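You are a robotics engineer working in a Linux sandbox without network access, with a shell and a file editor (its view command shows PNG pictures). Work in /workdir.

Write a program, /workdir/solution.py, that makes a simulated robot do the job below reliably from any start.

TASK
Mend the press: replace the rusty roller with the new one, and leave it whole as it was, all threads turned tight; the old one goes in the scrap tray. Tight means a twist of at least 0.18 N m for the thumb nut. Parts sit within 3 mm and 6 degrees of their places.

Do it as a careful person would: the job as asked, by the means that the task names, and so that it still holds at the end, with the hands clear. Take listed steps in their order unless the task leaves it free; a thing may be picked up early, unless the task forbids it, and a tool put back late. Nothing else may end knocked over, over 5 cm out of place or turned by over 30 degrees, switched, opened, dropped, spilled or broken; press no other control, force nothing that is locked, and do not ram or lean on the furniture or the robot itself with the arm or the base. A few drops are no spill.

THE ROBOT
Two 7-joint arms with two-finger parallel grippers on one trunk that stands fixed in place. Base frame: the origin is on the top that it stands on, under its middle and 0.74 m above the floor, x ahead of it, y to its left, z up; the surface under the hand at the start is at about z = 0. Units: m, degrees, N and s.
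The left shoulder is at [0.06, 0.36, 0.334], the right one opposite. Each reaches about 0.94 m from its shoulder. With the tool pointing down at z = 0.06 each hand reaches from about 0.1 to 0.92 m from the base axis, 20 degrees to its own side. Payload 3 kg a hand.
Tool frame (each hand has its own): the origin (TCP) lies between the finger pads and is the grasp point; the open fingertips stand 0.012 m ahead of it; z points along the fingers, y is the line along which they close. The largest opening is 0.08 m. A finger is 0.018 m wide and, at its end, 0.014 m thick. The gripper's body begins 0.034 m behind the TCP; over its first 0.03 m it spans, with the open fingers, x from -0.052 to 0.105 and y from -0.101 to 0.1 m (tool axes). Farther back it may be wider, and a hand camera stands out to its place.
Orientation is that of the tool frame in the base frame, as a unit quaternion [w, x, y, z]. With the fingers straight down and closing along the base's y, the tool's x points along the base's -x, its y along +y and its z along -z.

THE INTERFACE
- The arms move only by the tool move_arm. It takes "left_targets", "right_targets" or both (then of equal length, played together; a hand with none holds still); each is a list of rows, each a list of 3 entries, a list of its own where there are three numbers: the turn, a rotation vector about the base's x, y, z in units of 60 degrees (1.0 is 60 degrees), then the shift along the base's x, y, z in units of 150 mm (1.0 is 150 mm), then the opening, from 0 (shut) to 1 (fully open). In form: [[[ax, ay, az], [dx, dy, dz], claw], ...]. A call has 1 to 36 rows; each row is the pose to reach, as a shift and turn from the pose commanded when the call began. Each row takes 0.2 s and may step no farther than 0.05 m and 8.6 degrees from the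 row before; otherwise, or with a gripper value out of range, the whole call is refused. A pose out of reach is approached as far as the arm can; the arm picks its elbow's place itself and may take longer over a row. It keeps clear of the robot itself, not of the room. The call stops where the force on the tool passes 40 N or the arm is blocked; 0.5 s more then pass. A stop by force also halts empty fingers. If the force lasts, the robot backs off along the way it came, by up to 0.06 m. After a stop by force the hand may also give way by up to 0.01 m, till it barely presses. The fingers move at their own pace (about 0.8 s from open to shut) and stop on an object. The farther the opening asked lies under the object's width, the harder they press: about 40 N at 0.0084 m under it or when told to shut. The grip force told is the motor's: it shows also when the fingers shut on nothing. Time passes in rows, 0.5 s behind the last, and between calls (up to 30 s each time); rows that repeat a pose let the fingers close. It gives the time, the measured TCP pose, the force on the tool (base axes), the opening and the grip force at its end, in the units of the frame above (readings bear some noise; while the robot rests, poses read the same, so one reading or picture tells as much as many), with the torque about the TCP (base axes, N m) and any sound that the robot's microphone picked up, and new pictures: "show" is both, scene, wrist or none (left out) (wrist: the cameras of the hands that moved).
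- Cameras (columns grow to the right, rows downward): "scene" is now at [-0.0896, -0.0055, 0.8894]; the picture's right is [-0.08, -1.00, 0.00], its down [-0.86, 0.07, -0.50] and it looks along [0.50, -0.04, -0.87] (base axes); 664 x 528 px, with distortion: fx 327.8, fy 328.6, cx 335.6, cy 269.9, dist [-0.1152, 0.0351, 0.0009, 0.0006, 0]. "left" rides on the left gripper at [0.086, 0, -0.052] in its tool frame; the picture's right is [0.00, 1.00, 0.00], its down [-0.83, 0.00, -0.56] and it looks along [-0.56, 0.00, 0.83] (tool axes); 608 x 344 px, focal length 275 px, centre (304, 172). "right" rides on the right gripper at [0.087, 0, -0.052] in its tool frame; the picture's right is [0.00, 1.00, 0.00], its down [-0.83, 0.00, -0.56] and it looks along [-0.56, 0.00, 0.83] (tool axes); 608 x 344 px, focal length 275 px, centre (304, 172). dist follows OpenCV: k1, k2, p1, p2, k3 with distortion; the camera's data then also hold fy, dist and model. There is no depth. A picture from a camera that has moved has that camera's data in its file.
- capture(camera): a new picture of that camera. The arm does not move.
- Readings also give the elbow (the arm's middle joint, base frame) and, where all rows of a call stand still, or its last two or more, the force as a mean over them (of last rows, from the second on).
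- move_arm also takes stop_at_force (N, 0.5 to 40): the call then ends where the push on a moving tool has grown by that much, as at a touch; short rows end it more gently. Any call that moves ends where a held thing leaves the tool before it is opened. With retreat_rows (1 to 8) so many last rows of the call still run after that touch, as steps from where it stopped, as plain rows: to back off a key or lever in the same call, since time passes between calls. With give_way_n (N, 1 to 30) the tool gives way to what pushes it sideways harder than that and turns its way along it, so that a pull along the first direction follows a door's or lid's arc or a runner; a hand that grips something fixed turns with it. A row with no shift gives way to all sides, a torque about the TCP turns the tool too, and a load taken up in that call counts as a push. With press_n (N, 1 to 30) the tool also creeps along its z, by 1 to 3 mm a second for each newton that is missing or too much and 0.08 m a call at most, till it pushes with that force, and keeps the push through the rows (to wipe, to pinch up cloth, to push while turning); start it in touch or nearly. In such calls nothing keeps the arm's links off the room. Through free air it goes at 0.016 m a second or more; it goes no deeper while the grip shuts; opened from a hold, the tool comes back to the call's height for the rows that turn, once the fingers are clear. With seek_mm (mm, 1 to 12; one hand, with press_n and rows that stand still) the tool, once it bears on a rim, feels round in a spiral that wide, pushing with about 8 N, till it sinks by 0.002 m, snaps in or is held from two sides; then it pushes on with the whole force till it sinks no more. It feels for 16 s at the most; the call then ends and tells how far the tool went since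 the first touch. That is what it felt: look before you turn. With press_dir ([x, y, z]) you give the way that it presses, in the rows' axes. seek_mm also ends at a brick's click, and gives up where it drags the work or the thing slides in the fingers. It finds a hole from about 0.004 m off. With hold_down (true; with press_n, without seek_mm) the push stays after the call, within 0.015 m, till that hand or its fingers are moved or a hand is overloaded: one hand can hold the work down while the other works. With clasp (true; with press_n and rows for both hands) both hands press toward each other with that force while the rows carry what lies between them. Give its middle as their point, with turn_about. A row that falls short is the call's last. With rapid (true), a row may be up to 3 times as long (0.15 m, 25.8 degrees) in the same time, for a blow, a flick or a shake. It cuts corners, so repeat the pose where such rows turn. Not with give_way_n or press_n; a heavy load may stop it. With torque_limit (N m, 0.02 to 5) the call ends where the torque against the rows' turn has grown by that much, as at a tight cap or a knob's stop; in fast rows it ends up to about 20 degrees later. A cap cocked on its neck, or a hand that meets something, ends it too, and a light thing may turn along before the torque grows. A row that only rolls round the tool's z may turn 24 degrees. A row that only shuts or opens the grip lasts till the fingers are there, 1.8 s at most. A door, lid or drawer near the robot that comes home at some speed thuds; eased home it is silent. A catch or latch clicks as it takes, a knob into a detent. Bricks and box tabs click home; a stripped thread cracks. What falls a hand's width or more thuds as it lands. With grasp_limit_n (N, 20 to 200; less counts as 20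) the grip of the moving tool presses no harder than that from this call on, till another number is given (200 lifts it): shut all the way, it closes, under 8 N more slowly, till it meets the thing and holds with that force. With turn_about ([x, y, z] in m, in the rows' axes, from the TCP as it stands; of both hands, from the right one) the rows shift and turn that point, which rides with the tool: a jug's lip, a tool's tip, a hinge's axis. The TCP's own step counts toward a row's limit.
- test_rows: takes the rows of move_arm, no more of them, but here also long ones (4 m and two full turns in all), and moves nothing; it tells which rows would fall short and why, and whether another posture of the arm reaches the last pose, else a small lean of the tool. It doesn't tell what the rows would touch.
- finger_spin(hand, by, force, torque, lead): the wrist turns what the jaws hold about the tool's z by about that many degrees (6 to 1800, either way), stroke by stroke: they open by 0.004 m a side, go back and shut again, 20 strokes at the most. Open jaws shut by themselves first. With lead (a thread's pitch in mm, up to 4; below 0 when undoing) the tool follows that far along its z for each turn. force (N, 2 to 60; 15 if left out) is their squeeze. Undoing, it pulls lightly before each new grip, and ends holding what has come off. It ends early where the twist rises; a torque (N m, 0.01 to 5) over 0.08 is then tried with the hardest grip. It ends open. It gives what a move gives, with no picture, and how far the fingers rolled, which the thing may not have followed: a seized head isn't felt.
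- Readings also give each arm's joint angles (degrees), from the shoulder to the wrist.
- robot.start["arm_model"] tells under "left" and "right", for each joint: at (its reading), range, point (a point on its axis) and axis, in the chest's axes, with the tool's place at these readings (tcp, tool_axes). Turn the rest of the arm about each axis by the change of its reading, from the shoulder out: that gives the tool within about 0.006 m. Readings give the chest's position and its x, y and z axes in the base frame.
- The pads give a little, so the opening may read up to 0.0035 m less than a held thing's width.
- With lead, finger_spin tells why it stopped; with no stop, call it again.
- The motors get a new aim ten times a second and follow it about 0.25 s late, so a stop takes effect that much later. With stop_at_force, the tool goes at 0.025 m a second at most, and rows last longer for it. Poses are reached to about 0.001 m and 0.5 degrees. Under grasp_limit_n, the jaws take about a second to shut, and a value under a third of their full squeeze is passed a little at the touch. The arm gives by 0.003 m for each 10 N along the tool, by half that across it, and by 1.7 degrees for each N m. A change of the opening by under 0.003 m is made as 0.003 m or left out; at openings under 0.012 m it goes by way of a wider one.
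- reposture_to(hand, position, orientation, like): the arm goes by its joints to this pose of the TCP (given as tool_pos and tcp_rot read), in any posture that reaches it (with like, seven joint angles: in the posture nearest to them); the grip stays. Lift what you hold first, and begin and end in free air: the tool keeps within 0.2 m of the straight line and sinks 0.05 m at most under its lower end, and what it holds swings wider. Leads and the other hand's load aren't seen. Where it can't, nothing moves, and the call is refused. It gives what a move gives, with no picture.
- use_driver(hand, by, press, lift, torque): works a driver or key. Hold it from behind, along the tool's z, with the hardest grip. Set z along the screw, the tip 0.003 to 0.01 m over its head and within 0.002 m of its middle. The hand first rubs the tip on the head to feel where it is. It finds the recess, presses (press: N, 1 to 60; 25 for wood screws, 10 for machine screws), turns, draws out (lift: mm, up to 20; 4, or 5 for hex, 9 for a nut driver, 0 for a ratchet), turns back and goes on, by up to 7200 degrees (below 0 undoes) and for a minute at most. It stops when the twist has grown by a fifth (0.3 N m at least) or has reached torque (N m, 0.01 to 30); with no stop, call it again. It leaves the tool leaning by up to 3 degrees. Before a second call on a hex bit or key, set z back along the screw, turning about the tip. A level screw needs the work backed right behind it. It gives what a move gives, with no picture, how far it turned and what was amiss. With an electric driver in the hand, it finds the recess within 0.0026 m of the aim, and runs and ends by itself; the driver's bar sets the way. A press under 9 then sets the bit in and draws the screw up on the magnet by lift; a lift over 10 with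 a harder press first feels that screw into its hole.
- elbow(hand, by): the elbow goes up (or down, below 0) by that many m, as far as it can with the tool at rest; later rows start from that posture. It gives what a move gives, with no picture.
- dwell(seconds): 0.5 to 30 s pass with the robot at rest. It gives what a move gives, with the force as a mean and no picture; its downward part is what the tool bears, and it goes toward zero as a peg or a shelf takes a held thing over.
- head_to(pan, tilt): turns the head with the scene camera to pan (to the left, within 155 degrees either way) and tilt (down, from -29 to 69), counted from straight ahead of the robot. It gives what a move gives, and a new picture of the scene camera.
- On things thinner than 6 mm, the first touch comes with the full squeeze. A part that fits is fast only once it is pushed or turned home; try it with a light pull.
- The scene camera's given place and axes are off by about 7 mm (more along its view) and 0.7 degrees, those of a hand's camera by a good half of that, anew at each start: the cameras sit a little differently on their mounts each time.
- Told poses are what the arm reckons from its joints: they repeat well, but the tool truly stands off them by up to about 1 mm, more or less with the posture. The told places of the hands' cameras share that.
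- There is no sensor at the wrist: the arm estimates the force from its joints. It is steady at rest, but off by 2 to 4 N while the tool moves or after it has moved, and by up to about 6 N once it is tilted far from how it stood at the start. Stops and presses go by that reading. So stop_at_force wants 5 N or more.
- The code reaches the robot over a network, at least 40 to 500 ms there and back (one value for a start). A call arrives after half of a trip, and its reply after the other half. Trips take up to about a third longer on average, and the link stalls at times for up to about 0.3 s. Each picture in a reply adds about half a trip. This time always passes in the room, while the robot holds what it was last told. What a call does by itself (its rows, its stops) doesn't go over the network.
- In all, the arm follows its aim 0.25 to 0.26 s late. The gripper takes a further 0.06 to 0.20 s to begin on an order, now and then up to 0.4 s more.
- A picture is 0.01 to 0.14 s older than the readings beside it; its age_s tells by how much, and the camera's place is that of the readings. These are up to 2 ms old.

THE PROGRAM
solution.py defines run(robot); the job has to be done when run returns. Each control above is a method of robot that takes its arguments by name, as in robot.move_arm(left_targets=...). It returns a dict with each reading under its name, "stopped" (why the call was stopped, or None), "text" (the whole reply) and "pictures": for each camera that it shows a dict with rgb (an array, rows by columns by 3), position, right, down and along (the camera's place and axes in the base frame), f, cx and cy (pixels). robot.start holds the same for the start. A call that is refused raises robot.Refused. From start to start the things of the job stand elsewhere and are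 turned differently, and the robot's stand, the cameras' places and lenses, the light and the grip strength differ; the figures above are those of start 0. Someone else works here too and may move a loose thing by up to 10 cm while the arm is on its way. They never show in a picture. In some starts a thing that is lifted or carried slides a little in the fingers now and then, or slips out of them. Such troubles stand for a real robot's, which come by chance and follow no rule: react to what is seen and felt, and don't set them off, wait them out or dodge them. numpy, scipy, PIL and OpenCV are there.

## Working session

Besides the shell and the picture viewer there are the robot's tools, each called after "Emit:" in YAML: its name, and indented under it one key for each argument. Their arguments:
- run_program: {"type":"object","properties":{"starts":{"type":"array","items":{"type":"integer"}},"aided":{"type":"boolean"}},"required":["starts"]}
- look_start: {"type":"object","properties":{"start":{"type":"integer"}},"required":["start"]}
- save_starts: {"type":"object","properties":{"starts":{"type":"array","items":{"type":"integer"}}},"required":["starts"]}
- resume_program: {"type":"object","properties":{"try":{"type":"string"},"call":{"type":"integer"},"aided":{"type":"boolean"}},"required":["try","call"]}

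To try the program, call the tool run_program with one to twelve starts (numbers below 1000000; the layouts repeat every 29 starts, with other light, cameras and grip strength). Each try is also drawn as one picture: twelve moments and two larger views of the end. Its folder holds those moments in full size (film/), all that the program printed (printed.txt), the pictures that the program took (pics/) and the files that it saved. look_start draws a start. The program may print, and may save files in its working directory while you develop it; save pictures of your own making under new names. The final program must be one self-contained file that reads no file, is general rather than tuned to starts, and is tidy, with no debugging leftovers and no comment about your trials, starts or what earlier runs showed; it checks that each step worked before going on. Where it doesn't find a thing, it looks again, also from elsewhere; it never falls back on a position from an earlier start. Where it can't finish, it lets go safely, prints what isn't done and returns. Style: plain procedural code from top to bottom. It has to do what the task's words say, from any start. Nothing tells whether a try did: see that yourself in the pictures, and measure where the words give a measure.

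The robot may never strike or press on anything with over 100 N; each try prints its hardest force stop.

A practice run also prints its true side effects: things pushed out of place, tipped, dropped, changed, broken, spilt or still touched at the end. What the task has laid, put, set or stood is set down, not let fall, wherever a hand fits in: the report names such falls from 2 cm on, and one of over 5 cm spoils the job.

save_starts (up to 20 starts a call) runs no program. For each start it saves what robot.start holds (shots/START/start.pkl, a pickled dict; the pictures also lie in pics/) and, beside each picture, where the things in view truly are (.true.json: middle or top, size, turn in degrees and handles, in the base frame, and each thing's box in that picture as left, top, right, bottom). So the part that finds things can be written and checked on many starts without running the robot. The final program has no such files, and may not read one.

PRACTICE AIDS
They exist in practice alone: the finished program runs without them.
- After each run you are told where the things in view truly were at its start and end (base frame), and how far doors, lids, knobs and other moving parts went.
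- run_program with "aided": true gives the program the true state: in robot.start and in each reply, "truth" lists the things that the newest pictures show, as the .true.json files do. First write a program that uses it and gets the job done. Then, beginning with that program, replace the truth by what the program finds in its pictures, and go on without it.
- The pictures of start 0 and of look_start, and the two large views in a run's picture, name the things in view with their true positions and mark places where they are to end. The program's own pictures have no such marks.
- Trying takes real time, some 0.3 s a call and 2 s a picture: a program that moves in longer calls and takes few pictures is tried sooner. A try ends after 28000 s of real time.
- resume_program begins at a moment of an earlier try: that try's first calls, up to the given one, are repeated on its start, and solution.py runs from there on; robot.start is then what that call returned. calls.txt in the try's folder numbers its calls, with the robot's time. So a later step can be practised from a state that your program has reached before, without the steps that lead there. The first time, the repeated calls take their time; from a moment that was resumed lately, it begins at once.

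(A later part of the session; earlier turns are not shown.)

Emit:
run_program:
  starts: [34,33,6,15,38,39,40,41,42,43,44,45]
  aided: true

```text
start 34: the program ran to its end; ended at 1481 s after 483 calls; force stops 0; side effects: none; picture: runs/021_start34/film.png
truly, at the start (base frame, m): new roller middle [0.305, -0.24, 0.025], turned -90.0 degrees; top cover middle [0.355, 0.0, 0.156], turned -90.0 degrees; press scrap top [0.44, 0.23, 0.013], turned -90.0 degrees; leaflet middle [0.618, 0.27, 0.133], turned -90.0 degrees; scrap tray middle [0.44, 0.23, 0.023], turned -90.0 degrees; press crank middle [0.355, -0.012, 0.062], turned to -0.0 degrees (shut 0.0, open 360.0); die press frame middle [0.355, 0.0, 0.081], turned -90.0 degrees
truly, at the end (base frame, m): new roller middle [0.354, -0.001, 0.102], turned -90.0 degrees; top plate middle [0.355, 0.0, 0.144], turned -90.0 degrees; top cover middle [0.355, 0.0, 0.156], turned -90.0 degrees; rusty roller middle [0.44, 0.231, 0.029], turned -90.0 degrees; press scrap top [0.44, 0.23, 0.013], turned -90.0 degrees; paint middle [0.32, -0.605, 0.025], turned -90.0 degrees; dabber middle [0.245, -0.555, 0.034], turned 90.0 degrees; woodblock middle [0.325, -0.5, 0.012], turned -85.0 degrees; tray middle [0.48, -0.55, 0.013], turned -90.0 degrees
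truly, parts that move: press crank turns from 0 (shut) to 360 (open) degrees: -0 at the start, -0 to -0 on the way, -0 at the end
The press is mended.

start 33: the program ran to its end; ended at 1543 s after 476 calls; force stops 0; side effects: none; picture: runs/021_start33/film.png
truly, at the start (base frame, m): new roller middle [0.255, -0.24, 0.025], turned -90.0 degrees; top cover middle [0.305, 0.0, 0.156], turned -90.0 degrees; press scrap top [0.39, 0.23, 0.013], turned -90.0 degrees; leaflet middle [0.568, 0.27, 0.133], turned -90.0 degrees; scrap tray middle [0.39, 0.23, 0.023], turned -90.0 degrees
truly, at the end (base frame, m): new roller middle [0.304, -0.001, 0.102], turned -90.0 degrees; bearing block middle [0.304, 0.06, 0.12], turned -90.0 degrees; top plate middle [0.305, 0.0, 0.144], turned -90.0 degrees; top cover middle [0.305, 0.0, 0.156], turned -90.0 degrees; rusty roller middle [0.391, 0.231, 0.029], turned -90.0 degrees; press scrap top [0.39, 0.23, 0.013], turned -90.0 degrees; paint middle [0.27, -0.605, 0.025], turned -90.0 degrees; woodblock middle [0.275, -0.5, 0.012], turned -85.0 degrees; tray middle [0.43, -0.55, 0.013], turned -90.0 degrees
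truly, parts that move: press crank turns from 0 (shut) to 360 (open) degrees: -0 at the start, -0 to -0 on the way, -0 at the end
The press is mended.

start 6: the program ran to its end; ended at 1425 s after 483 calls; force stops 0; side effects: none; picture: runs/021_start6/film.png
truly, at the start (base frame, m): new roller middle [0.255, -0.29, 0.025], turned -90.0 degrees; top cover middle [0.305, -0.05, 0.156], turned -90.0 degrees; press scrap top [0.39, 0.18, 0.013], turned -90.0 degrees; leaflet middle [0.568, 0.22, 0.133], turned -90.0 degrees; scrap tray middle [0.39, 0.18, 0.023], turned -90.0 degrees; tray middle [0.43, -0.6, 0.013], turned -90.0 degrees; press crank middle [0.305, -0.062, 0.062], turned to -0.0 degrees (shut 0.0, open 360.0); woodblock middle [0.275, -0.55, 0.012], turned -85.0 degrees; die press frame middle [0.305, -0.05, 0.081], turned -90.0 degrees
truly, at the end (base frame, m): new roller middle [0.305, -0.051, 0.102], turned -90.0 degrees; bearing block middle [0.305, -0.11, 0.12], turned -90.0 degrees; top plate middle [0.305, -0.05, 0.144], turned -90.0 degrees; top cover middle [0.305, -0.05, 0.156], turned -90.0 degrees; thumb nut middle [0.325, 0.01, 0.147], turned -129.0 degrees; rusty roller middle [0.39, 0.181, 0.029], turned -90.0 degrees; press scrap top [0.39, 0.18, 0.013], turned -90.0 degrees; paint middle [0.27, -0.655, 0.025], turned -90.0 degrees; woodblock middle [0.275, -0.55, 0.012], turned -85.0 degrees; tray middle [0.43, -0.6, 0.013], turned -90.0 degrees; door lever middle [0.722, 0.761, 0.281], turned to -0.0 degrees (shut 0.0, open 40.0)
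truly, parts that move: press crank turns from 0 (shut) to 360 (open) degrees: -0 at the start, -0 to -0 on the way, 0 at the end; door lever turns from 0 (shut) to 40 (open) degrees: -0 at the start, -0 to -0 on the way, -0 at the end
The press is mended.

start 15: the program ran to its end; ended at 1543 s after 454 calls; force stops 0; side effects: none; picture: runs/021_start15/film.png
truly, at the start (base frame, m): new roller middle [0.255, -0.29, 0.025], turned -90.0 degrees; top cover middle [0.305, -0.05, 0.156], turned -90.0 degrees; press scrap top [0.39, 0.18, 0.013], turned -90.0 degrees; leaflet middle [0.568, 0.22, 0.133], turned -90.0 degrees; scrap tray middle [0.39, 0.18, 0.023], turned -90.0 degrees; press crank middle [0.305, -0.062, 0.062], turned to -0.0 degrees (shut 0.0, open 360.0); die press frame middle [0.305, -0.05, 0.081], turned -90.0 degrees; project board middle [0.305, -0.05, 0.008], turned -90.0 degrees
truly, at the end (base frame, m): new roller middle [0.305, -0.05, 0.102], turned -90.0 degrees; top plate middle [0.305, -0.049, 0.144], turned -90.0 degrees; top cover middle [0.305, -0.049, 0.156], turned -90.0 degrees; thumb nut middle [0.325, 0.011, 0.147], turned -135.0 degrees; rusty roller middle [0.39, 0.181, 0.029], turned -90.0 degrees; press scrap top [0.39, 0.18, 0.013], turned -90.0 degrees; paint middle [0.27, -0.655, 0.025], turned -90.0 degrees; woodblock middle [0.275, -0.55, 0.012], turned -85.0 degrees; tray middle [0.43, -0.6, 0.013], turned -90.0 degrees; door lever middle [0.722, 0.762, 0.281], turned to -0.0 degrees (shut 0.0, open 40.0)
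truly, parts that move: press crank turns from 0 (shut) to 360 (open) degrees: -0 at the start, -0 to -0 on the way, -0 at the end; door lever turns from 0 (shut) to 40 (open) degrees: -0 at the start, -0 to -0 on the way, -0 at the end
The press is mended.

start 38: the program ran to its end; ended at 1384 s after 431 calls; force stops 0; side effects: none; picture: runs/021_start38/film.png
truly, at the start (base frame, m): new roller middle [0.255, -0.24, 0.025], turned -90.0 degrees; top cover middle [0.305, 0.0, 0.156], turned -90.0 degrees; press scrap top [0.39, 0.23, 0.013], turned -90.0 degrees; leaflet middle [0.568, 0.27, 0.133], turned -90.0 degrees
truly, at the end (base frame, m): new roller middle [0.305, 0.0, 0.102], turned -90.0 degrees; bearing block middle [0.305, 0.06, 0.12], turned -90.0 degrees; top plate middle [0.305, 0.001, 0.144], turned -90.0 degrees; top cover middle [0.305, 0.001, 0.156], turned -90.0 degrees; rusty roller middle [0.39, 0.23, 0.029], turned -90.0 degrees; press scrap top [0.39, 0.23, 0.013], turned -90.0 degrees; paint middle [0.27, -0.605, 0.025], turned -90.0 degrees; woodblock middle [0.275, -0.5, 0.012], turned -85.0 degrees; tray middle [0.43, -0.55, 0.013], turned -90.0 degrees
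truly, parts that move: press crank turns from 0 (shut) to 360 (open) degrees: -0 at the start, -0 to -0 on the way, -0 at the end
The press is mended.

start 39: the program ran to its end; ended at 1382 s after 527 calls; force stops 0; side effects: none; picture: runs/021_start39/film.png
truly, at the start (base frame, m): new roller middle [0.305, -0.24, 0.025], turned -90.0 degrees; top cover middle [0.355, 0.0, 0.156], turned -90.0 degrees; press scrap top [0.44, 0.23, 0.013], turned -90.0 degrees; leaflet middle [0.618, 0.27, 0.133], turned -90.0 degrees; scrap tray middle [0.44, 0.23, 0.023], turned -90.0 degrees
truly, at the end (base frame, m): new roller middle [0.355, 0.0, 0.102], turned -90.0 degrees; bearing block middle [0.354, 0.06, 0.12], turned -90.0 degrees; bearing block middle [0.264, -0.116, 0.02], turned -180.0 degrees; top plate middle [0.256, 0.196, 0.022], turned -90.0 degrees; top cover middle [0.336, 0.213, 0.034], turned -90.0 degrees; thumb nut middle [0.449, -0.172, 0.017], turned 47.0 degrees; thumb nut middle [0.36, -0.156, 0.017], turned -16.0 degrees; rusty roller middle [0.44, 0.231, 0.029], turned -89.0 degrees; press scrap top [0.44, 0.23, 0.013], turned -90.0 degrees; paint middle [0.32, -0.605, 0.025], turned -90.0 degrees; dabber middle [0.245, -0.555, 0.034], turned 90.0 degrees; woodblock middle [0.325, -0.5, 0.012], turned -85.0 degrees; tray middle [0.48, -0.55, 0.013], turned -90.0 degrees
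truly, parts that move: press crank turns from 0 (shut) to 360 (open) degrees: -0 at the start, -0 to -0 on the way, 0 at the end
Trying again: the right bearing block slipped out of the fingers.
Trying again: the right bearing block has to be set down and taken afresh.
Trying again: the right bearing block has to be set down and taken afresh.
Trying again: the right bearing block has to be set down and taken afresh.
Trying again: the right bearing block slipped out of the fingers.
Trying again: the right bearing block has to be set down and taken afresh.
Trying again: the right bearing block has to be set down and taken afresh.
Trying again: the arm fell short.
Trying again: the arm fell short.
Stopping: the right bearing block cannot be dealt with. Not done: put on the right bearing block; put on the top plate; put on the left thumb nut; put on the right thumb nut; put on the cover; see that the rusty roller lies in the scrap tray.

start 40: the program ran to its end; ended at 2330 s after 751 calls; force stops 0; side effects: none; picture: runs/021_start40/film.png
truly, at the start (base frame, m): new roller middle [0.255, -0.29, 0.025], turned -90.0 degrees; top cover middle [0.305, -0.05, 0.156], turned -90.0 degrees; press scrap top [0.39, 0.18, 0.013], turned -90.0 degrees; leaflet middle [0.568, 0.22, 0.133], turned -90.0 degrees; scrap tray middle [0.39, 0.18, 0.023], turned -90.0 degrees; press crank middle [0.305, -0.062, 0.062], turned to -0.0 degrees (shut 0.0, open 360.0); die press frame middle [0.305, -0.05, 0.081], turned -90.0 degrees; project board middle [0.305, -0.05, 0.008], turned -90.0 degrees; tray middle [0.43, -0.6, 0.013], turned -90.0 degrees; woodblock middle [0.275, -0.55, 0.012], turned -85.0 degrees
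truly, at the end (base frame, m): top cover middle [0.306, -0.05, 0.156], turned -90.0 degrees; rusty roller middle [0.391, 0.18, 0.029], turned -90.0 degrees; press scrap top [0.39, 0.18, 0.013], turned -90.0 degrees; paint middle [0.27, -0.655, 0.025], turned -90.0 degrees; woodblock middle [0.275, -0.55, 0.012], turned -85.0 degrees; tray middle [0.43, -0.6, 0.013], turned -90.0 degrees; door lever middle [0.722, 0.761, 0.281], turned to -0.0 degrees (shut 0.0, open 40.0)
truly, parts that move: press crank turns from 0 (shut) to 360 (open) degrees: -0 at the start, -0 to -0 on the way, -0 at the end; door lever turns from 0 (shut) to 40 (open) degrees: -0 at the start, -0 to -0 on the way, -0 at the end
Trying again: the left bearing block slipped out of the fingers.
Trying again: the left bearing block has to be set down and taken afresh.
Trying again: the left bearing block has to be set down and taken afresh.
Trying again: the left bearing block has to be set down and taken afresh.
The press is mended.

start 41: the program ran to its end; ended at 1416 s after 421 calls; force stops 0; side effects: none; picture: runs/021_start41/film.png
truly, at the start (base frame, m): new roller middle [0.305, -0.29, 0.025], turned -90.0 degrees; top cover middle [0.355, -0.05, 0.156], turned -90.0 degrees; press scrap top [0.44, 0.18, 0.013], turned -90.0 degrees; leaflet middle [0.618, 0.22, 0.133], turned -90.0 degrees; scrap tray middle [0.44, 0.18, 0.023], turned -90.0 degrees
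truly, at the end (base frame, m): new roller middle [0.356, -0.05, 0.102], turned -90.0 degrees; top plate middle [0.356, -0.049, 0.144], turned -90.0 degrees; top cover middle [0.357, -0.05, 0.156], turned -90.0 degrees; rusty roller middle [0.441, 0.18, 0.029], turned -90.0 degrees; press scrap top [0.44, 0.18, 0.013], turned -90.0 degrees; paint middle [0.32, -0.655, 0.025], turned -90.0 degrees; dabber middle [0.245, -0.605, 0.034], turned 90.0 degrees; woodblock middle [0.325, -0.55, 0.012], turned -85.0 degrees; tray middle [0.48, -0.6, 0.013], turned -90.0 degrees
truly, parts that move: press crank turns from 0 (shut) to 360 (open) degrees: -0 at the start, -0 to -0 on the way, -0 at the end
The press is mended.

start 42: the program ran to its end; ended at 1332 s after 422 calls; force stops 0; side effects: none; picture: runs/021_start42/film.png
truly, at the start (base frame, m): new roller middle [0.305, -0.19, 0.025], turned -90.0 degrees; top cover middle [0.355, 0.05, 0.156], turned -90.0 degrees; press scrap top [0.44, 0.28, 0.013], turned -90.0 degrees; leaflet middle [0.618, 0.32, 0.133], turned -90.0 degrees
truly, at the end (base frame, m): new roller middle [0.356, 0.05, 0.102], turned -90.0 degrees; top plate middle [0.356, 0.05, 0.144], turned -90.0 degrees; top cover middle [0.356, 0.05, 0.156], turned -90.0 degrees; thumb nut middle [0.375, 0.11, 0.147], turned -171.0 degrees; rusty roller middle [0.44, 0.28, 0.029], turned -90.0 degrees; press scrap top [0.44, 0.28, 0.013], turned -90.0 degrees; paint middle [0.32, -0.555, 0.025], turned -90.0 degrees; dabber middle [0.245, -0.505, 0.034], turned 90.0 degrees; woodblock middle [0.325, -0.45, 0.012], turned -85.0 degrees; tray middle [0.48, -0.5, 0.013], turned -90.0 degrees
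truly, parts that move: press crank turns from 0 (shut) to 360 (open) degrees: -0 at the start, -0 to -0 on the way, -0 at the end
The press is mended.

start 43: the program ran to its end; ended at 1852 s after 683 calls; force stops 0; side effects: none; picture: runs/021_start43/film.png
truly, at the start (base frame, m): new roller middle [0.255, -0.24, 0.025], turned -90.0 degrees; top cover middle [0.305, 0.0, 0.156], turned -90.0 degrees; press scrap top [0.39, 0.23, 0.013], turned -90.0 degrees; leaflet middle [0.568, 0.27, 0.133], turned -90.0 degrees; press crank middle [0.305, -0.012, 0.062], turned to -0.0 degrees (shut 0.0, open 360.0); scrap tray middle [0.39, 0.23, 0.023], turned -90.0 degrees; die press frame middle [0.305, 0.0, 0.081], turned -90.0 degrees; project board middle [0.305, 0.0, 0.008], turned -90.0 degrees
truly, at the end (base frame, m): top plate middle [0.305, 0.001, 0.144], turned -90.0 degrees; top cover middle [0.306, 0.0, 0.156], turned -90.0 degrees; thumb nut middle [0.325, 0.06, 0.147], turned 75.0 degrees; thumb nut middle [0.284, -0.06, 0.147], turned 164.0 degrees; rusty roller middle [0.391, 0.23, 0.029], turned -90.0 degrees; press scrap top [0.39, 0.23, 0.013], turned -90.0 degrees; paint middle [0.27, -0.605, 0.025], turned -90.0 degrees; woodblock middle [0.275, -0.5, 0.012], turned -85.0 degrees; tray middle [0.43, -0.55, 0.013], turned -90.0 degrees
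truly, parts that move: press crank turns from 0 (shut) to 360 (open) degrees: -0 at the start, -0 to -0 on the way, -0 at the end
Trying again: the arm fell short.
Trying again: the right thumb nut does not go in.
The press is mended.

start 44: the program ran to its end; ended at 1137 s after 368 calls; force stops 0; side effects: none; picture: runs/021_start44/film.png
truly, at the start (base frame, m): new roller middle [0.255, -0.29, 0.025], turned -90.0 degrees; top cover middle [0.305, -0.05, 0.156], turned -90.0 degrees; press scrap top [0.39, 0.18, 0.013], turned -90.0 degrees; leaflet middle [0.568, 0.22, 0.133], turned -90.0 degrees
truly, at the end (base frame, m): new roller middle [0.305, -0.05, 0.102], turned -90.0 degrees; bearing block middle [0.462, 0.048, 0.017], turned 0.0 degrees; bearing block middle [0.384, -0.261, 0.02], turned -180.0 degrees; top plate middle [0.201, 0.077, 0.022], turned -90.0 degrees; top cover middle [0.28, 0.141, 0.034], turned -90.0 degrees; thumb nut middle [0.4, -0.204, 0.017], turned 158.0 degrees; thumb nut middle [0.336, -0.204, 0.017], turned 150.0 degrees; rusty roller middle [0.39, 0.181, 0.029], turned -90.0 degrees; press scrap top [0.39, 0.18, 0.013], turned -90.0 degrees; paint middle [0.27, -0.655, 0.025], turned -90.0 degrees; woodblock middle [0.275, -0.55, 0.012], turned -85.0 degrees; dabber middle [0.195, -0.605, 0.034], turned 90.0 degrees; tray middle [0.43, -0.6, 0.013], turned -90.0 degrees; door lever middle [0.722, 0.761, 0.281], turned to -0.0 degrees (shut 0.0, open 40.0)
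truly, parts that move: door lever turns from 0 (shut) to 40 (open) degrees: -0 at the start, -0 to -0 on the way, -0 at the end; press crank turns from 0 (shut) to 360 (open) degrees: -0 at the start, -0 to -0 on the way, 0 at the end
Trying again: the left bearing block slipped out of the fingers.
Trying again: the hand cannot get at the left bearing block.
Trying again: the hand cannot get at the left bearing block.
Trying again: the hand cannot get at the left bearing block.
Trying again: the hand cannot get at the left bearing block.
Trying again: the hand cannot get at the left bearing block.
Trying again: the hand cannot get at the left bearing block.
Trying again: the hand cannot get at the left bearing block.
Trying again: the hand cannot get at the left bearing block.
Stopping: the left bearing block cannot be dealt with. Not done: put on the left bearing block; put on the right bearing block; put on the top plate; put on the left thumb nut; put on the right thumb nut; put on the cover; see that the rusty roller lies in the scrap tray.

start 45: the program ran to its end; ended at 1576 s after 486 calls; force stops 0; side effects: none; picture: runs/021_start45/film.png
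truly, at the start (base frame, m): new roller middle [0.305, -0.29, 0.025], turned -90.0 degrees; top cover middle [0.355, -0.05, 0.156], turned -90.0 degrees; press scrap top [0.44, 0.18, 0.013], turned -90.0 degrees; leaflet middle [0.618, 0.22, 0.133], turned -90.0 degrees; press crank middle [0.355, -0.062, 0.062], turned to -0.0 degrees (shut 0.0, open 360.0); scrap tray middle [0.44, 0.18, 0.023], turned -90.0 degrees; die press frame middle [0.355, -0.05, 0.081], turned -90.0 degrees; tray middle [0.48, -0.6, 0.013], turned -90.0 degrees; project board middle [0.355, -0.05, 0.008], turned -90.0 degrees; woodblock middle [0.325, -0.55, 0.012], turned -85.0 degrees
truly, at the end (base frame, m): new roller middle [0.355, -0.05, 0.102], turned -90.0 degrees; top plate middle [0.356, -0.05, 0.144], turned -90.0 degrees; top cover middle [0.356, -0.05, 0.156], turned -90.0 degrees; thumb nut middle [0.375, 0.01, 0.147], turned -123.0 degrees; rusty roller middle [0.44, 0.181, 0.029], turned -90.0 degrees; press scrap top [0.44, 0.18, 0.013], turned -90.0 degrees; paint middle [0.32, -0.655, 0.025], turned -90.0 degrees; dabber middle [0.245, -0.605, 0.034], turned 90.0 degrees; woodblock middle [0.325, -0.55, 0.012], turned -85.0 degrees; tray middle [0.48, -0.6, 0.013], turned -90.0 degrees
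truly, parts that move: press crank turns from 0 (shut) to 360 (open) degrees: -0 at the start, -0 to -0 on the way, -0 at the end
Trying again: the top plate slipped out of the fingers.
The press is mended.
```

```bash
cd /workdir; ls; ls runs | tail -30; wc -l src/*.py; cat dev/build.py
```

```text
dev
pics
runs
shots
solution.py
src
start0
v
018_start23
018_start24
018_start25
018_start26
018_start27
019_start24
019_start26
019_start28
019_start29
019_start30
019_start31
019_start32
019_start33
019_start34
019_start35
019_start36
019_start37
020_start34
021_start15
021_start33
021_start34
021_start38
021_start39
021_start40
021_start41
021_start42
021_start43
021_start44
021_start45
021_start6
  316 src/a_head.py
  326 src/b_vision.py
  197 src/c_motion.py
  188 src/d_look.py
  379 src/e_task.py
 1406 total
"""build.py [final] [stop=N] [resume=runs/x/ckNN.pkl] [fault=file]"""
import sys, glob, pickle
o = dict(a.split('=') if '=' in a else (a, 1) for a in sys.argv[1:])
s = ''.join(open(f).read() for f in sorted(glob.glob('/workdir/src/*.py')))
if 'final' not in o:
    s += open('/workdir/dev/trace.py').read()
    r = o.get('resume') and '/workdir/' + o['resume']
    s += '_STOP = %s; _RESUME = %r; _FAULT = None\n' % (o.get('stop', 99), r)
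    if r: print('resume at call', pickle.load(open(r, 'rb'))[0])
    if 'fault' in o: s += open('/workdir/dev/' + o['fault']).read()
open('/workdir/solution.py', 'w').write(s); compile(s, 'solution.py', 'exec'); print(len(s.split('\n')), 'lines')
```

```bash
cd /workdir; cat src/a_head.py
```

```text
"""Mend the die press: take it apart, change the roller, and put it together again.

Every thing is modelled by boxes and rods. The hand cameras find a thing by its colours and fit
its edges; the arms take it, carry it, feel it into its seat and look whether it sits there.
Lengths are in metres and angles in radians, except where a name or a comment says otherwise.
"""
from contextlib import suppress
from types import SimpleNamespace

import cv2
import numpy as np
from scipy.spatial.transform import Rotation

MM, DEG = 0.001, np.pi / 180
X, Y, Z = np.eye(3)
TEAL, RED, YELLOW, RUST, WHITE, STEEL, BLACK, WOOD, OTHER = range(9)
SIDES = {'right': -1, 'left': 1}
MAT = 9 * MM        # thickness of the mat on the table
CELL = 4 * MM       # grid of the table's map
HOVER = 0.06        # height from which a thing is looked at before it is taken
GAPE = 15 * MM      # by how much the fingers open wider than a thing that they go round
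TIGHT = 0.3         # N m
BACKSWING = 75 * DEG  # how far from its middle the wrist begins a stroke on a thumb nut

# By how much three shifts and three turns may be off.
FLAT = np.array([4 * MM, 4 * MM, 0, 0, 0, 4 * DEG])
FREE = np.array([4 * MM] * 3 + [6 * DEG] * 3)
HELD = np.array([1.5 * MM, 0.5 * MM, 3 * MM, 0.5 * DEG, 3 * DEG, 0.5 * DEG])
SHIFTED = np.array([5 * MM] * 3 + [0] * 3)

inv, norm = np.linalg.inv, np.linalg.norm
job = SimpleNamespace()


class Setback(Exception):
    """A step did not work, but it can be begun again."""


class NoView(Setback):
    """The hand's camera cannot be brought to a place."""


class GiveUp(Exception):
    """The job cannot be finished."""


# ---------------------------------------------------------------- geometry

def pose(place=(0, 0, 0), turn=(0, 0, 0)):
    """The 4 x 4 matrix (or stack of them) for a place and a rotation vector."""
    place, turn = np.broadcast_arrays(np.array(place, float), np.array(turn, float))
    out = np.zeros(place.shape[:-1] + (4, 4))
    out[..., :3, :3] = Rotation.from_rotvec(turn.copy()).as_matrix()
    out[..., :3, 3], out[..., 3, 3] = place, 1
    return out


def nudged(start, shift=(0, 0, 0), turn=(0, 0, 0)):
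    """A pose shifted, and turned about its own origin, in base axes."""
    out = pose(turn=turn) @ start
    out[..., :3, 3] = start[..., :3, 3] + shift
    return out


def aim(place, yaw=0.0, pitch=0.0):
    """A tool pose with the fingers down, leaning about the line of the jaws and turned about the vertical."""
    return pose(place, yaw * Z) @ pose(turn=np.multiply.outer(np.pi + pitch, Y))


def apply(frame, points):
    """Points carried by a pose, or by each of a stack of poses."""
    return points @ frame[..., :3, :3].swapaxes(-1, -2) + (frame[:, None, :3, 3] if frame.ndim > 2 else frame[:3, 3])


def between(first, second):
    """The shift and the rotation vector that lead from one pose to another."""
    turn = Rotation.from_matrix(second[:3, :3] @ first[:3, :3].T).as_rotvec()
    return second[:3, 3] - first[:3, 3], turn


def box(colour, x, y, z):
    """A solid from three ranges in millimetres."""
    low, high = np.array([x, y, z], float).T * MM
    return colour, (low + high) / 2, abs(high - low) / 2, None


def rod(colour, axis, middle, radius, half_length):
    """A cylinder along one of the axes, in millimetres."""
    half = np.where(np.arange(3) == axis, half_length, radius) * MM
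    return colour, np.array(middle) * MM, half, axis


def within(solids, points, margin=0.0):
    """Which of the points lie inside the solids, grown by the margin."""
    found = np.zeros(len(points), bool)
    for _, middle, half, axis in solids:
        off = points - middle
        inside = (abs(off) < half + margin).all(1)
        if axis is not None:
            inside &= norm(np.delete(off, axis, 1), axis=1) < half[axis - 1] + margin
        found |= inside
    return found


def cast(things, origins, rays, shrink=0.0):
    """How far along each ray the first solid lies, and its colour."""
    origins, rays = np.broadcast_arrays(origins, rays)
    depth, colours = np.full(len(rays), np.inf), np.full(len(rays), OTHER)
    lengths = norm(rays, axis=1)
    for thing in things:
        aside = norm(np.cross(apply(thing.pose, thing.middle) - origins, rays), axis=1)
        near = np.flatnonzero(aside < thing.radius * lengths)
        start, ray = apply(inv(thing.pose), origins[near]), rays[near] @ thing.pose[:3, :3] + 1e-12
        for colour, middle, half, axis in thing.solids:
            half, off = half - shrink, start - middle
            one, two = (-half - off) / ray, (half - off) / ray
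            enter, leave = np.minimum(one, two).max(1), np.maximum(one, two).min(1)
            if axis is not None:
                off, flat = np.delete(off, axis, 1), np.delete(ray, axis, 1)
                a, b = (flat * flat).sum(1), (off * flat).sum(1)
                root = b * b - a * ((off * off).sum(1) - half[axis - 1] ** 2)
                enter = np.maximum(enter, (-b - np.sqrt(abs(root))) / a)
                leave = np.where(root > 0, np.minimum(leave, (-b + np.sqrt(abs(root))) / a), -1)
            hit = (leave > enter) & (enter > 0) & (enter < depth[near])
            depth[near[hit]], colours[near[hit]] = enter[hit], colour
    return depth, colours


def spread(half, spacing):
    """Evenly spaced values between -half and half, as a column."""
    count = max(2, int(2 * half / spacing))
    return ((np.arange(count) + 0.5) * 2 / count - 1)[:, None] * half


def creases(solids, spacing):
    """Points on the sharp edges of joined solids, and the edges' directions there."""
    axes, rows = np.eye(3), []
    for _, middle, half, axis in solids:
        for k in range(3) if axis is None else [axis]:
            u, v, w = axes[k - 2], axes[k - 1], axes[k]
            for a in (-1, 1):
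                if axis is None:
                    run = middle + spread(0.9 * half[k], spacing) * w
                    rows += [np.broadcast_arrays(run + (a * u + b * v) * half, w, a * u, b * v)
                             for b in (-1, 1)]
                else:
                    angle = spread(np.pi, min(0.8, spacing / half[k - 1]))
                    out = np.cos(angle) * u + np.sin(angle) * v
                    rows += [np.broadcast_arrays(middle + (out + a * w) * half, np.cross(w, out), out, a * w)]
    points, along, one, two = (np.vstack(column) for column in zip(*rows))
    beyond, left, right = (within(solids, points + 0.2 * MM * way) for way in (one + two, one - two, two - one))
    sharp = np.where(beyond, left != right, left == right)
    return points[sharp], along[sharp]


def skin(thing, spacing):
    """Points on a thing as seen from its six sides, the side that each faces, and its colour."""
    rows = []
    for k in range(3):
        first, second = (spread(thing.half[k - i], spacing) * np.eye(3)[k - i] for i in (1, 2))
        sheet = (first[:, None] + second).reshape(-1, 3) + thing.middle
        for side in (np.eye(3)[k], -np.eye(3)[k]):
            depth, colours = cast([thing], sheet + side, -side)
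            hit = depth < np.inf
            rows.append((sheet[hit] + (1 - depth[hit, None]) * side, np.tile(side, (hit.sum(), 1)), colours[hit]))
    columns = [np.concatenate(column) for column in zip(*rows)]
    order = np.random.default_rng(0).permutation(len(columns[0]))
    return [column[order] for column in columns]


def shape(solids, at=np.eye(4)):
    """Solids with a pose and their bounds."""
    low = np.min([middle - half for _, middle, half, _ in solids], 0)
    high = np.max([middle + half for _, middle, half, _ in solids], 0)
    return SimpleNamespace(solids=solids, pose=at, middle=(low + high) / 2, half=(high - low) / 2,
                           radius=norm(high - low) / 2)


def model(name, solids, round_about=None, **traits):
    """A thing that can be looked for. Its pose is None while it is unseen or sits on the press.

    round_about is the axis of a round thing; twins are the turns after which it looks the same.
    """
    thing = shape(solids, None)
    thing.name, thing.round_about, thing.lost, thing.seated = name, round_about, False, False
    thing.creases = creases(solids, 1.2 * MM + thing.radius / 25)
    thing.skin = skin(shape(solids), thing.radius / 8)
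    thing.twins = pose(turn=[0 * Z, np.pi * Z])
    if round_about is not None:
        spins = pose(turn=np.arange(360)[:, None] * DEG * np.eye(3)[round_about])
        thing.twins = (thing.twins[:, None] @ spins).reshape(-1, 4, 4)
    vars(thing).update({'faces': 1, **traits})
    return thing


def centre(thing):
    return apply(thing.pose, thing.middle)


def lowest(thing, place):
    """The height of a thing's lowest point at a pose, or at each of a stack of poses."""
    return apply(place, thing.creases[0])[..., 2].min(-1)


def nearest(thing, place, like):
    """Of the poses in which a thing looks the same as at place, the one that is turned most like another."""
    options = place @ thing.twins
    return options[np.einsum('nij,ij->n', options[:, :3, :3], like[:3, :3]).argmax()]


def apart(thing, first, second):
    """By how much two poses of a thing differ at its far ends."""
    shift, turn = between(first, nearest(thing, second, first))
    return norm(shift) + thing.radius * norm(turn)


# ---------------------------------------------------------------- the things of the job

def part(name, solids, seat, grips, rim, entry=0, faces=6, **traits):
    """A removable part, in millimetres and degrees.

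    seat: its place on the press. grips: the height on it where the fingers close, the hand's turn
    there and its width between them; the first is the grip for work on the press, the others are for
    a part that lies badly. rim: how far over its seat it can first touch the press on its way down.
    entry: how far over its seat it comes to rest unscrewed. faces: on how many sides it can lie.
    """
    (grip, jaws, width), *pinches = np.array(grips) * (MM, DEG, MM)
    return model(name, solids, seat=pose(np.array(seat) * MM), grip=aim(grip * Z, jaws), width=width,
                 pinches=pinches, rim=rim * MM, entry=entry * MM, faces=faces, **traits)


def roller(name, colour):
    solids = [rod(colour, 1, (0, 0, 0), 15.9, 46.5), rod(STEEL, 1, (0, 0, 0), 10, 52.3),
              rod(STEEL, 1, (0, 0, 0), 7.3, 68.8)]
    return part(name, solids, (0, 0, 93), [(3, 90, 32)], 40, faces=1, round_about=1)


def press_model():
    """The press with the parts that sit on it."""
    solids = [box(TEAL, (-60, 60), (-74.5, 74.5), (0, 11.5)), rod(STEEL, 1, (0, 0, 56), 15.7, 50),
              rod(STEEL, 1, (0, -76, 56), 4, 9), box(STEEL, (-6, 6), (-89, -84), (20, 62)),
              rod(WHITE, 1, (0, -105, 26), 7, 14)]
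    for s in (-1, 1):
        solids += [box(TEAL, (-32, 32), (53 * s, 67 * s), (11.5, 85.5)),
                   box(TEAL, (8, 32), (53 * s, 67 * s), (85.5, 122)),
                   box(TEAL, (-32, -8), (53 * s, 67 * s), (85.5, 122)),
                   box(WHITE, (18 * s, 58 * s), (-53, 53), (68, 71)),
                   rod(STEEL, 2, (20 * s, 60 * s, 133), 3, 11)]
    solids += [(colour, middle + thing.seat[:3, 3], half, axis)
               for thing in job.parts if thing.seated for colour, middle, half, axis in thing.solids]
    return model('press', solids)


def make_things():
    cover = [box(TEAL, (-37.5, 37.5), (-77.5, 77.5), (0, 32)), box(WHITE, (-7, 7), (-27.5, 27.5), (32, 50))]
    plate = [box(WHITE, (-32, 32), (-72, 72), (0, 8)), box(BLACK, (-6.5, 6.5), (-18.5, 18.5), (8, 26))]
    nut = [rod(RED, 2, (0, 0, 10), 13.3, 6), rod(STEEL, 2, (0, 0, 2), 7, 2)]
    block = [box(YELLOW, (-7.5, 7.5), (-7.5, 7.5), (0, 22))]
    block += [box(YELLOW, (-12, 12), (7.5 * s, 10.3 * s), (5.5, 22)) for s in (-1, 1)]
    tray = [box(YELLOW, (-40, 40), (-90, 90), (0, 4))]
    tray += [box(YELLOW, (37 * s, 40 * s), (-90, 90), (4, 28)) for s in (-1, 1)]
    tray += [box(YELLOW, (-37, 37), (87 * s, 90 * s), (4, 28)) for s in (-1, 1)]
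    job.cover = part('cover', cover, (0, 0, 122), [(46, 90, 14), (41, 90, 14), (42, 0, 55)], 25, seated=True)
    job.plate = part('top plate', plate, (0, 0, 122.5), [(21.5, 90, 14), (17, 90, 14), (18, 0, 37), (4, 90, 64)], 22,
                     seated=True)
    job.nuts = [part(f'{side} thumb nut', nut, (20 * s, 60 * s, 130), [(16, 90, 27), (10, 90, 27)], 14, entry=6,
                     round_about=2, seated=True) for side, s in SIDES.items()]
    job.blocks = [part(f'{side} bearing block', block, (0, 60 * s, 100), [(23, 0, 21), (12, 0, 21), (13, 90, 24)], 23,
                       seated=True) for side, s in SIDES.items()]
    job.old, job.new = roller('rusty roller', RUST), roller('new roller', STEEL)
    job.old.seated = True
    job.parts = [job.cover, job.plate, *job.nuts, *job.blocks, job.old, job.new]
    job.press, job.tray = press_model(), model('scrap tray', tray)
    straight = (abs(job.tray.creases[0][:, :2]) < job.tray.half[:2] - 9 * MM).any(1)
    job.tray.creases = [column[straight] for column in job.tray.creases]


def set_seated(thing, seated):
    """Makes a part a piece of the press, or a thing of its own again."""
    thing.seated, thing.pose = seated, None if seated else job.press.pose @ thing.seat
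    vars(job.press).update(vars(press_model()), pose=job.press.pose)


def known(*besides):
    """The loose things whose places are known."""
    return [thing for thing in [job.press, job.tray, *job.parts]
            if thing.pose is not None and not any(thing is other for other in besides)]


def fingers(tool, gap):
    """The two fingers, as far as they can hide something from the hand's camera."""
    g = gap / 2 / MM
    pads = [box(BLACK, (-11, 11), (g * s, (g + 16) * s), (-40, 13)) for s in (-1, 1)]
    links = [box(WHITE, (-12, 12), ((g + 8) * s, (g + 40) * s), (-50, -4)) for s in (-1, 1)]
    return shape(pads + links, tool)


def pads_model():
    """The rubber pads on the wide open fingers, with their sharp outer edges."""
    pads = model('pads', [box(BLACK, x, (42 * s, y * s), (-5.3, 9.9))
                          for x, y in (((-8.75, 8.75), 48.75), ((7, 8.75), 49.65)) for s in (-1, 1)])
    points, along = creases(pads.solids, 0.7 * MM)
    outer = abs(points[:, 1]) > 43 * MM
    pads.creases = points[outer], along[outer]
    return pads


def hand_points(gap):
    """Points on the fingers, the gripper's body, its camera and the wrist, in the tool frame."""
    g = gap / 2 / MM
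    grids = [np.mgrid[-52:40:9j, -101:101:18j, -100:-34:2j], np.mgrid[40:108:7j, -30:30:6j, -75:-34:2j],
             np.mgrid[-55:55:3j, -55:55:3j, -160:-100:3j], np.mgrid[-100:100:6j, -100:100:6j, -270:-160:3j]]
    for s in (-1, 1):
        grids += [np.mgrid[-9:9:4j, g * s:(g + 14) * s:3j, -10:12:2j],
                  np.mgrid[-10:10:4j, g * s:(g + 26) * s:4j, -34:-10:2j]]
    return np.hstack([grid.reshape(3, -1) for grid in grids]).T * MM
```

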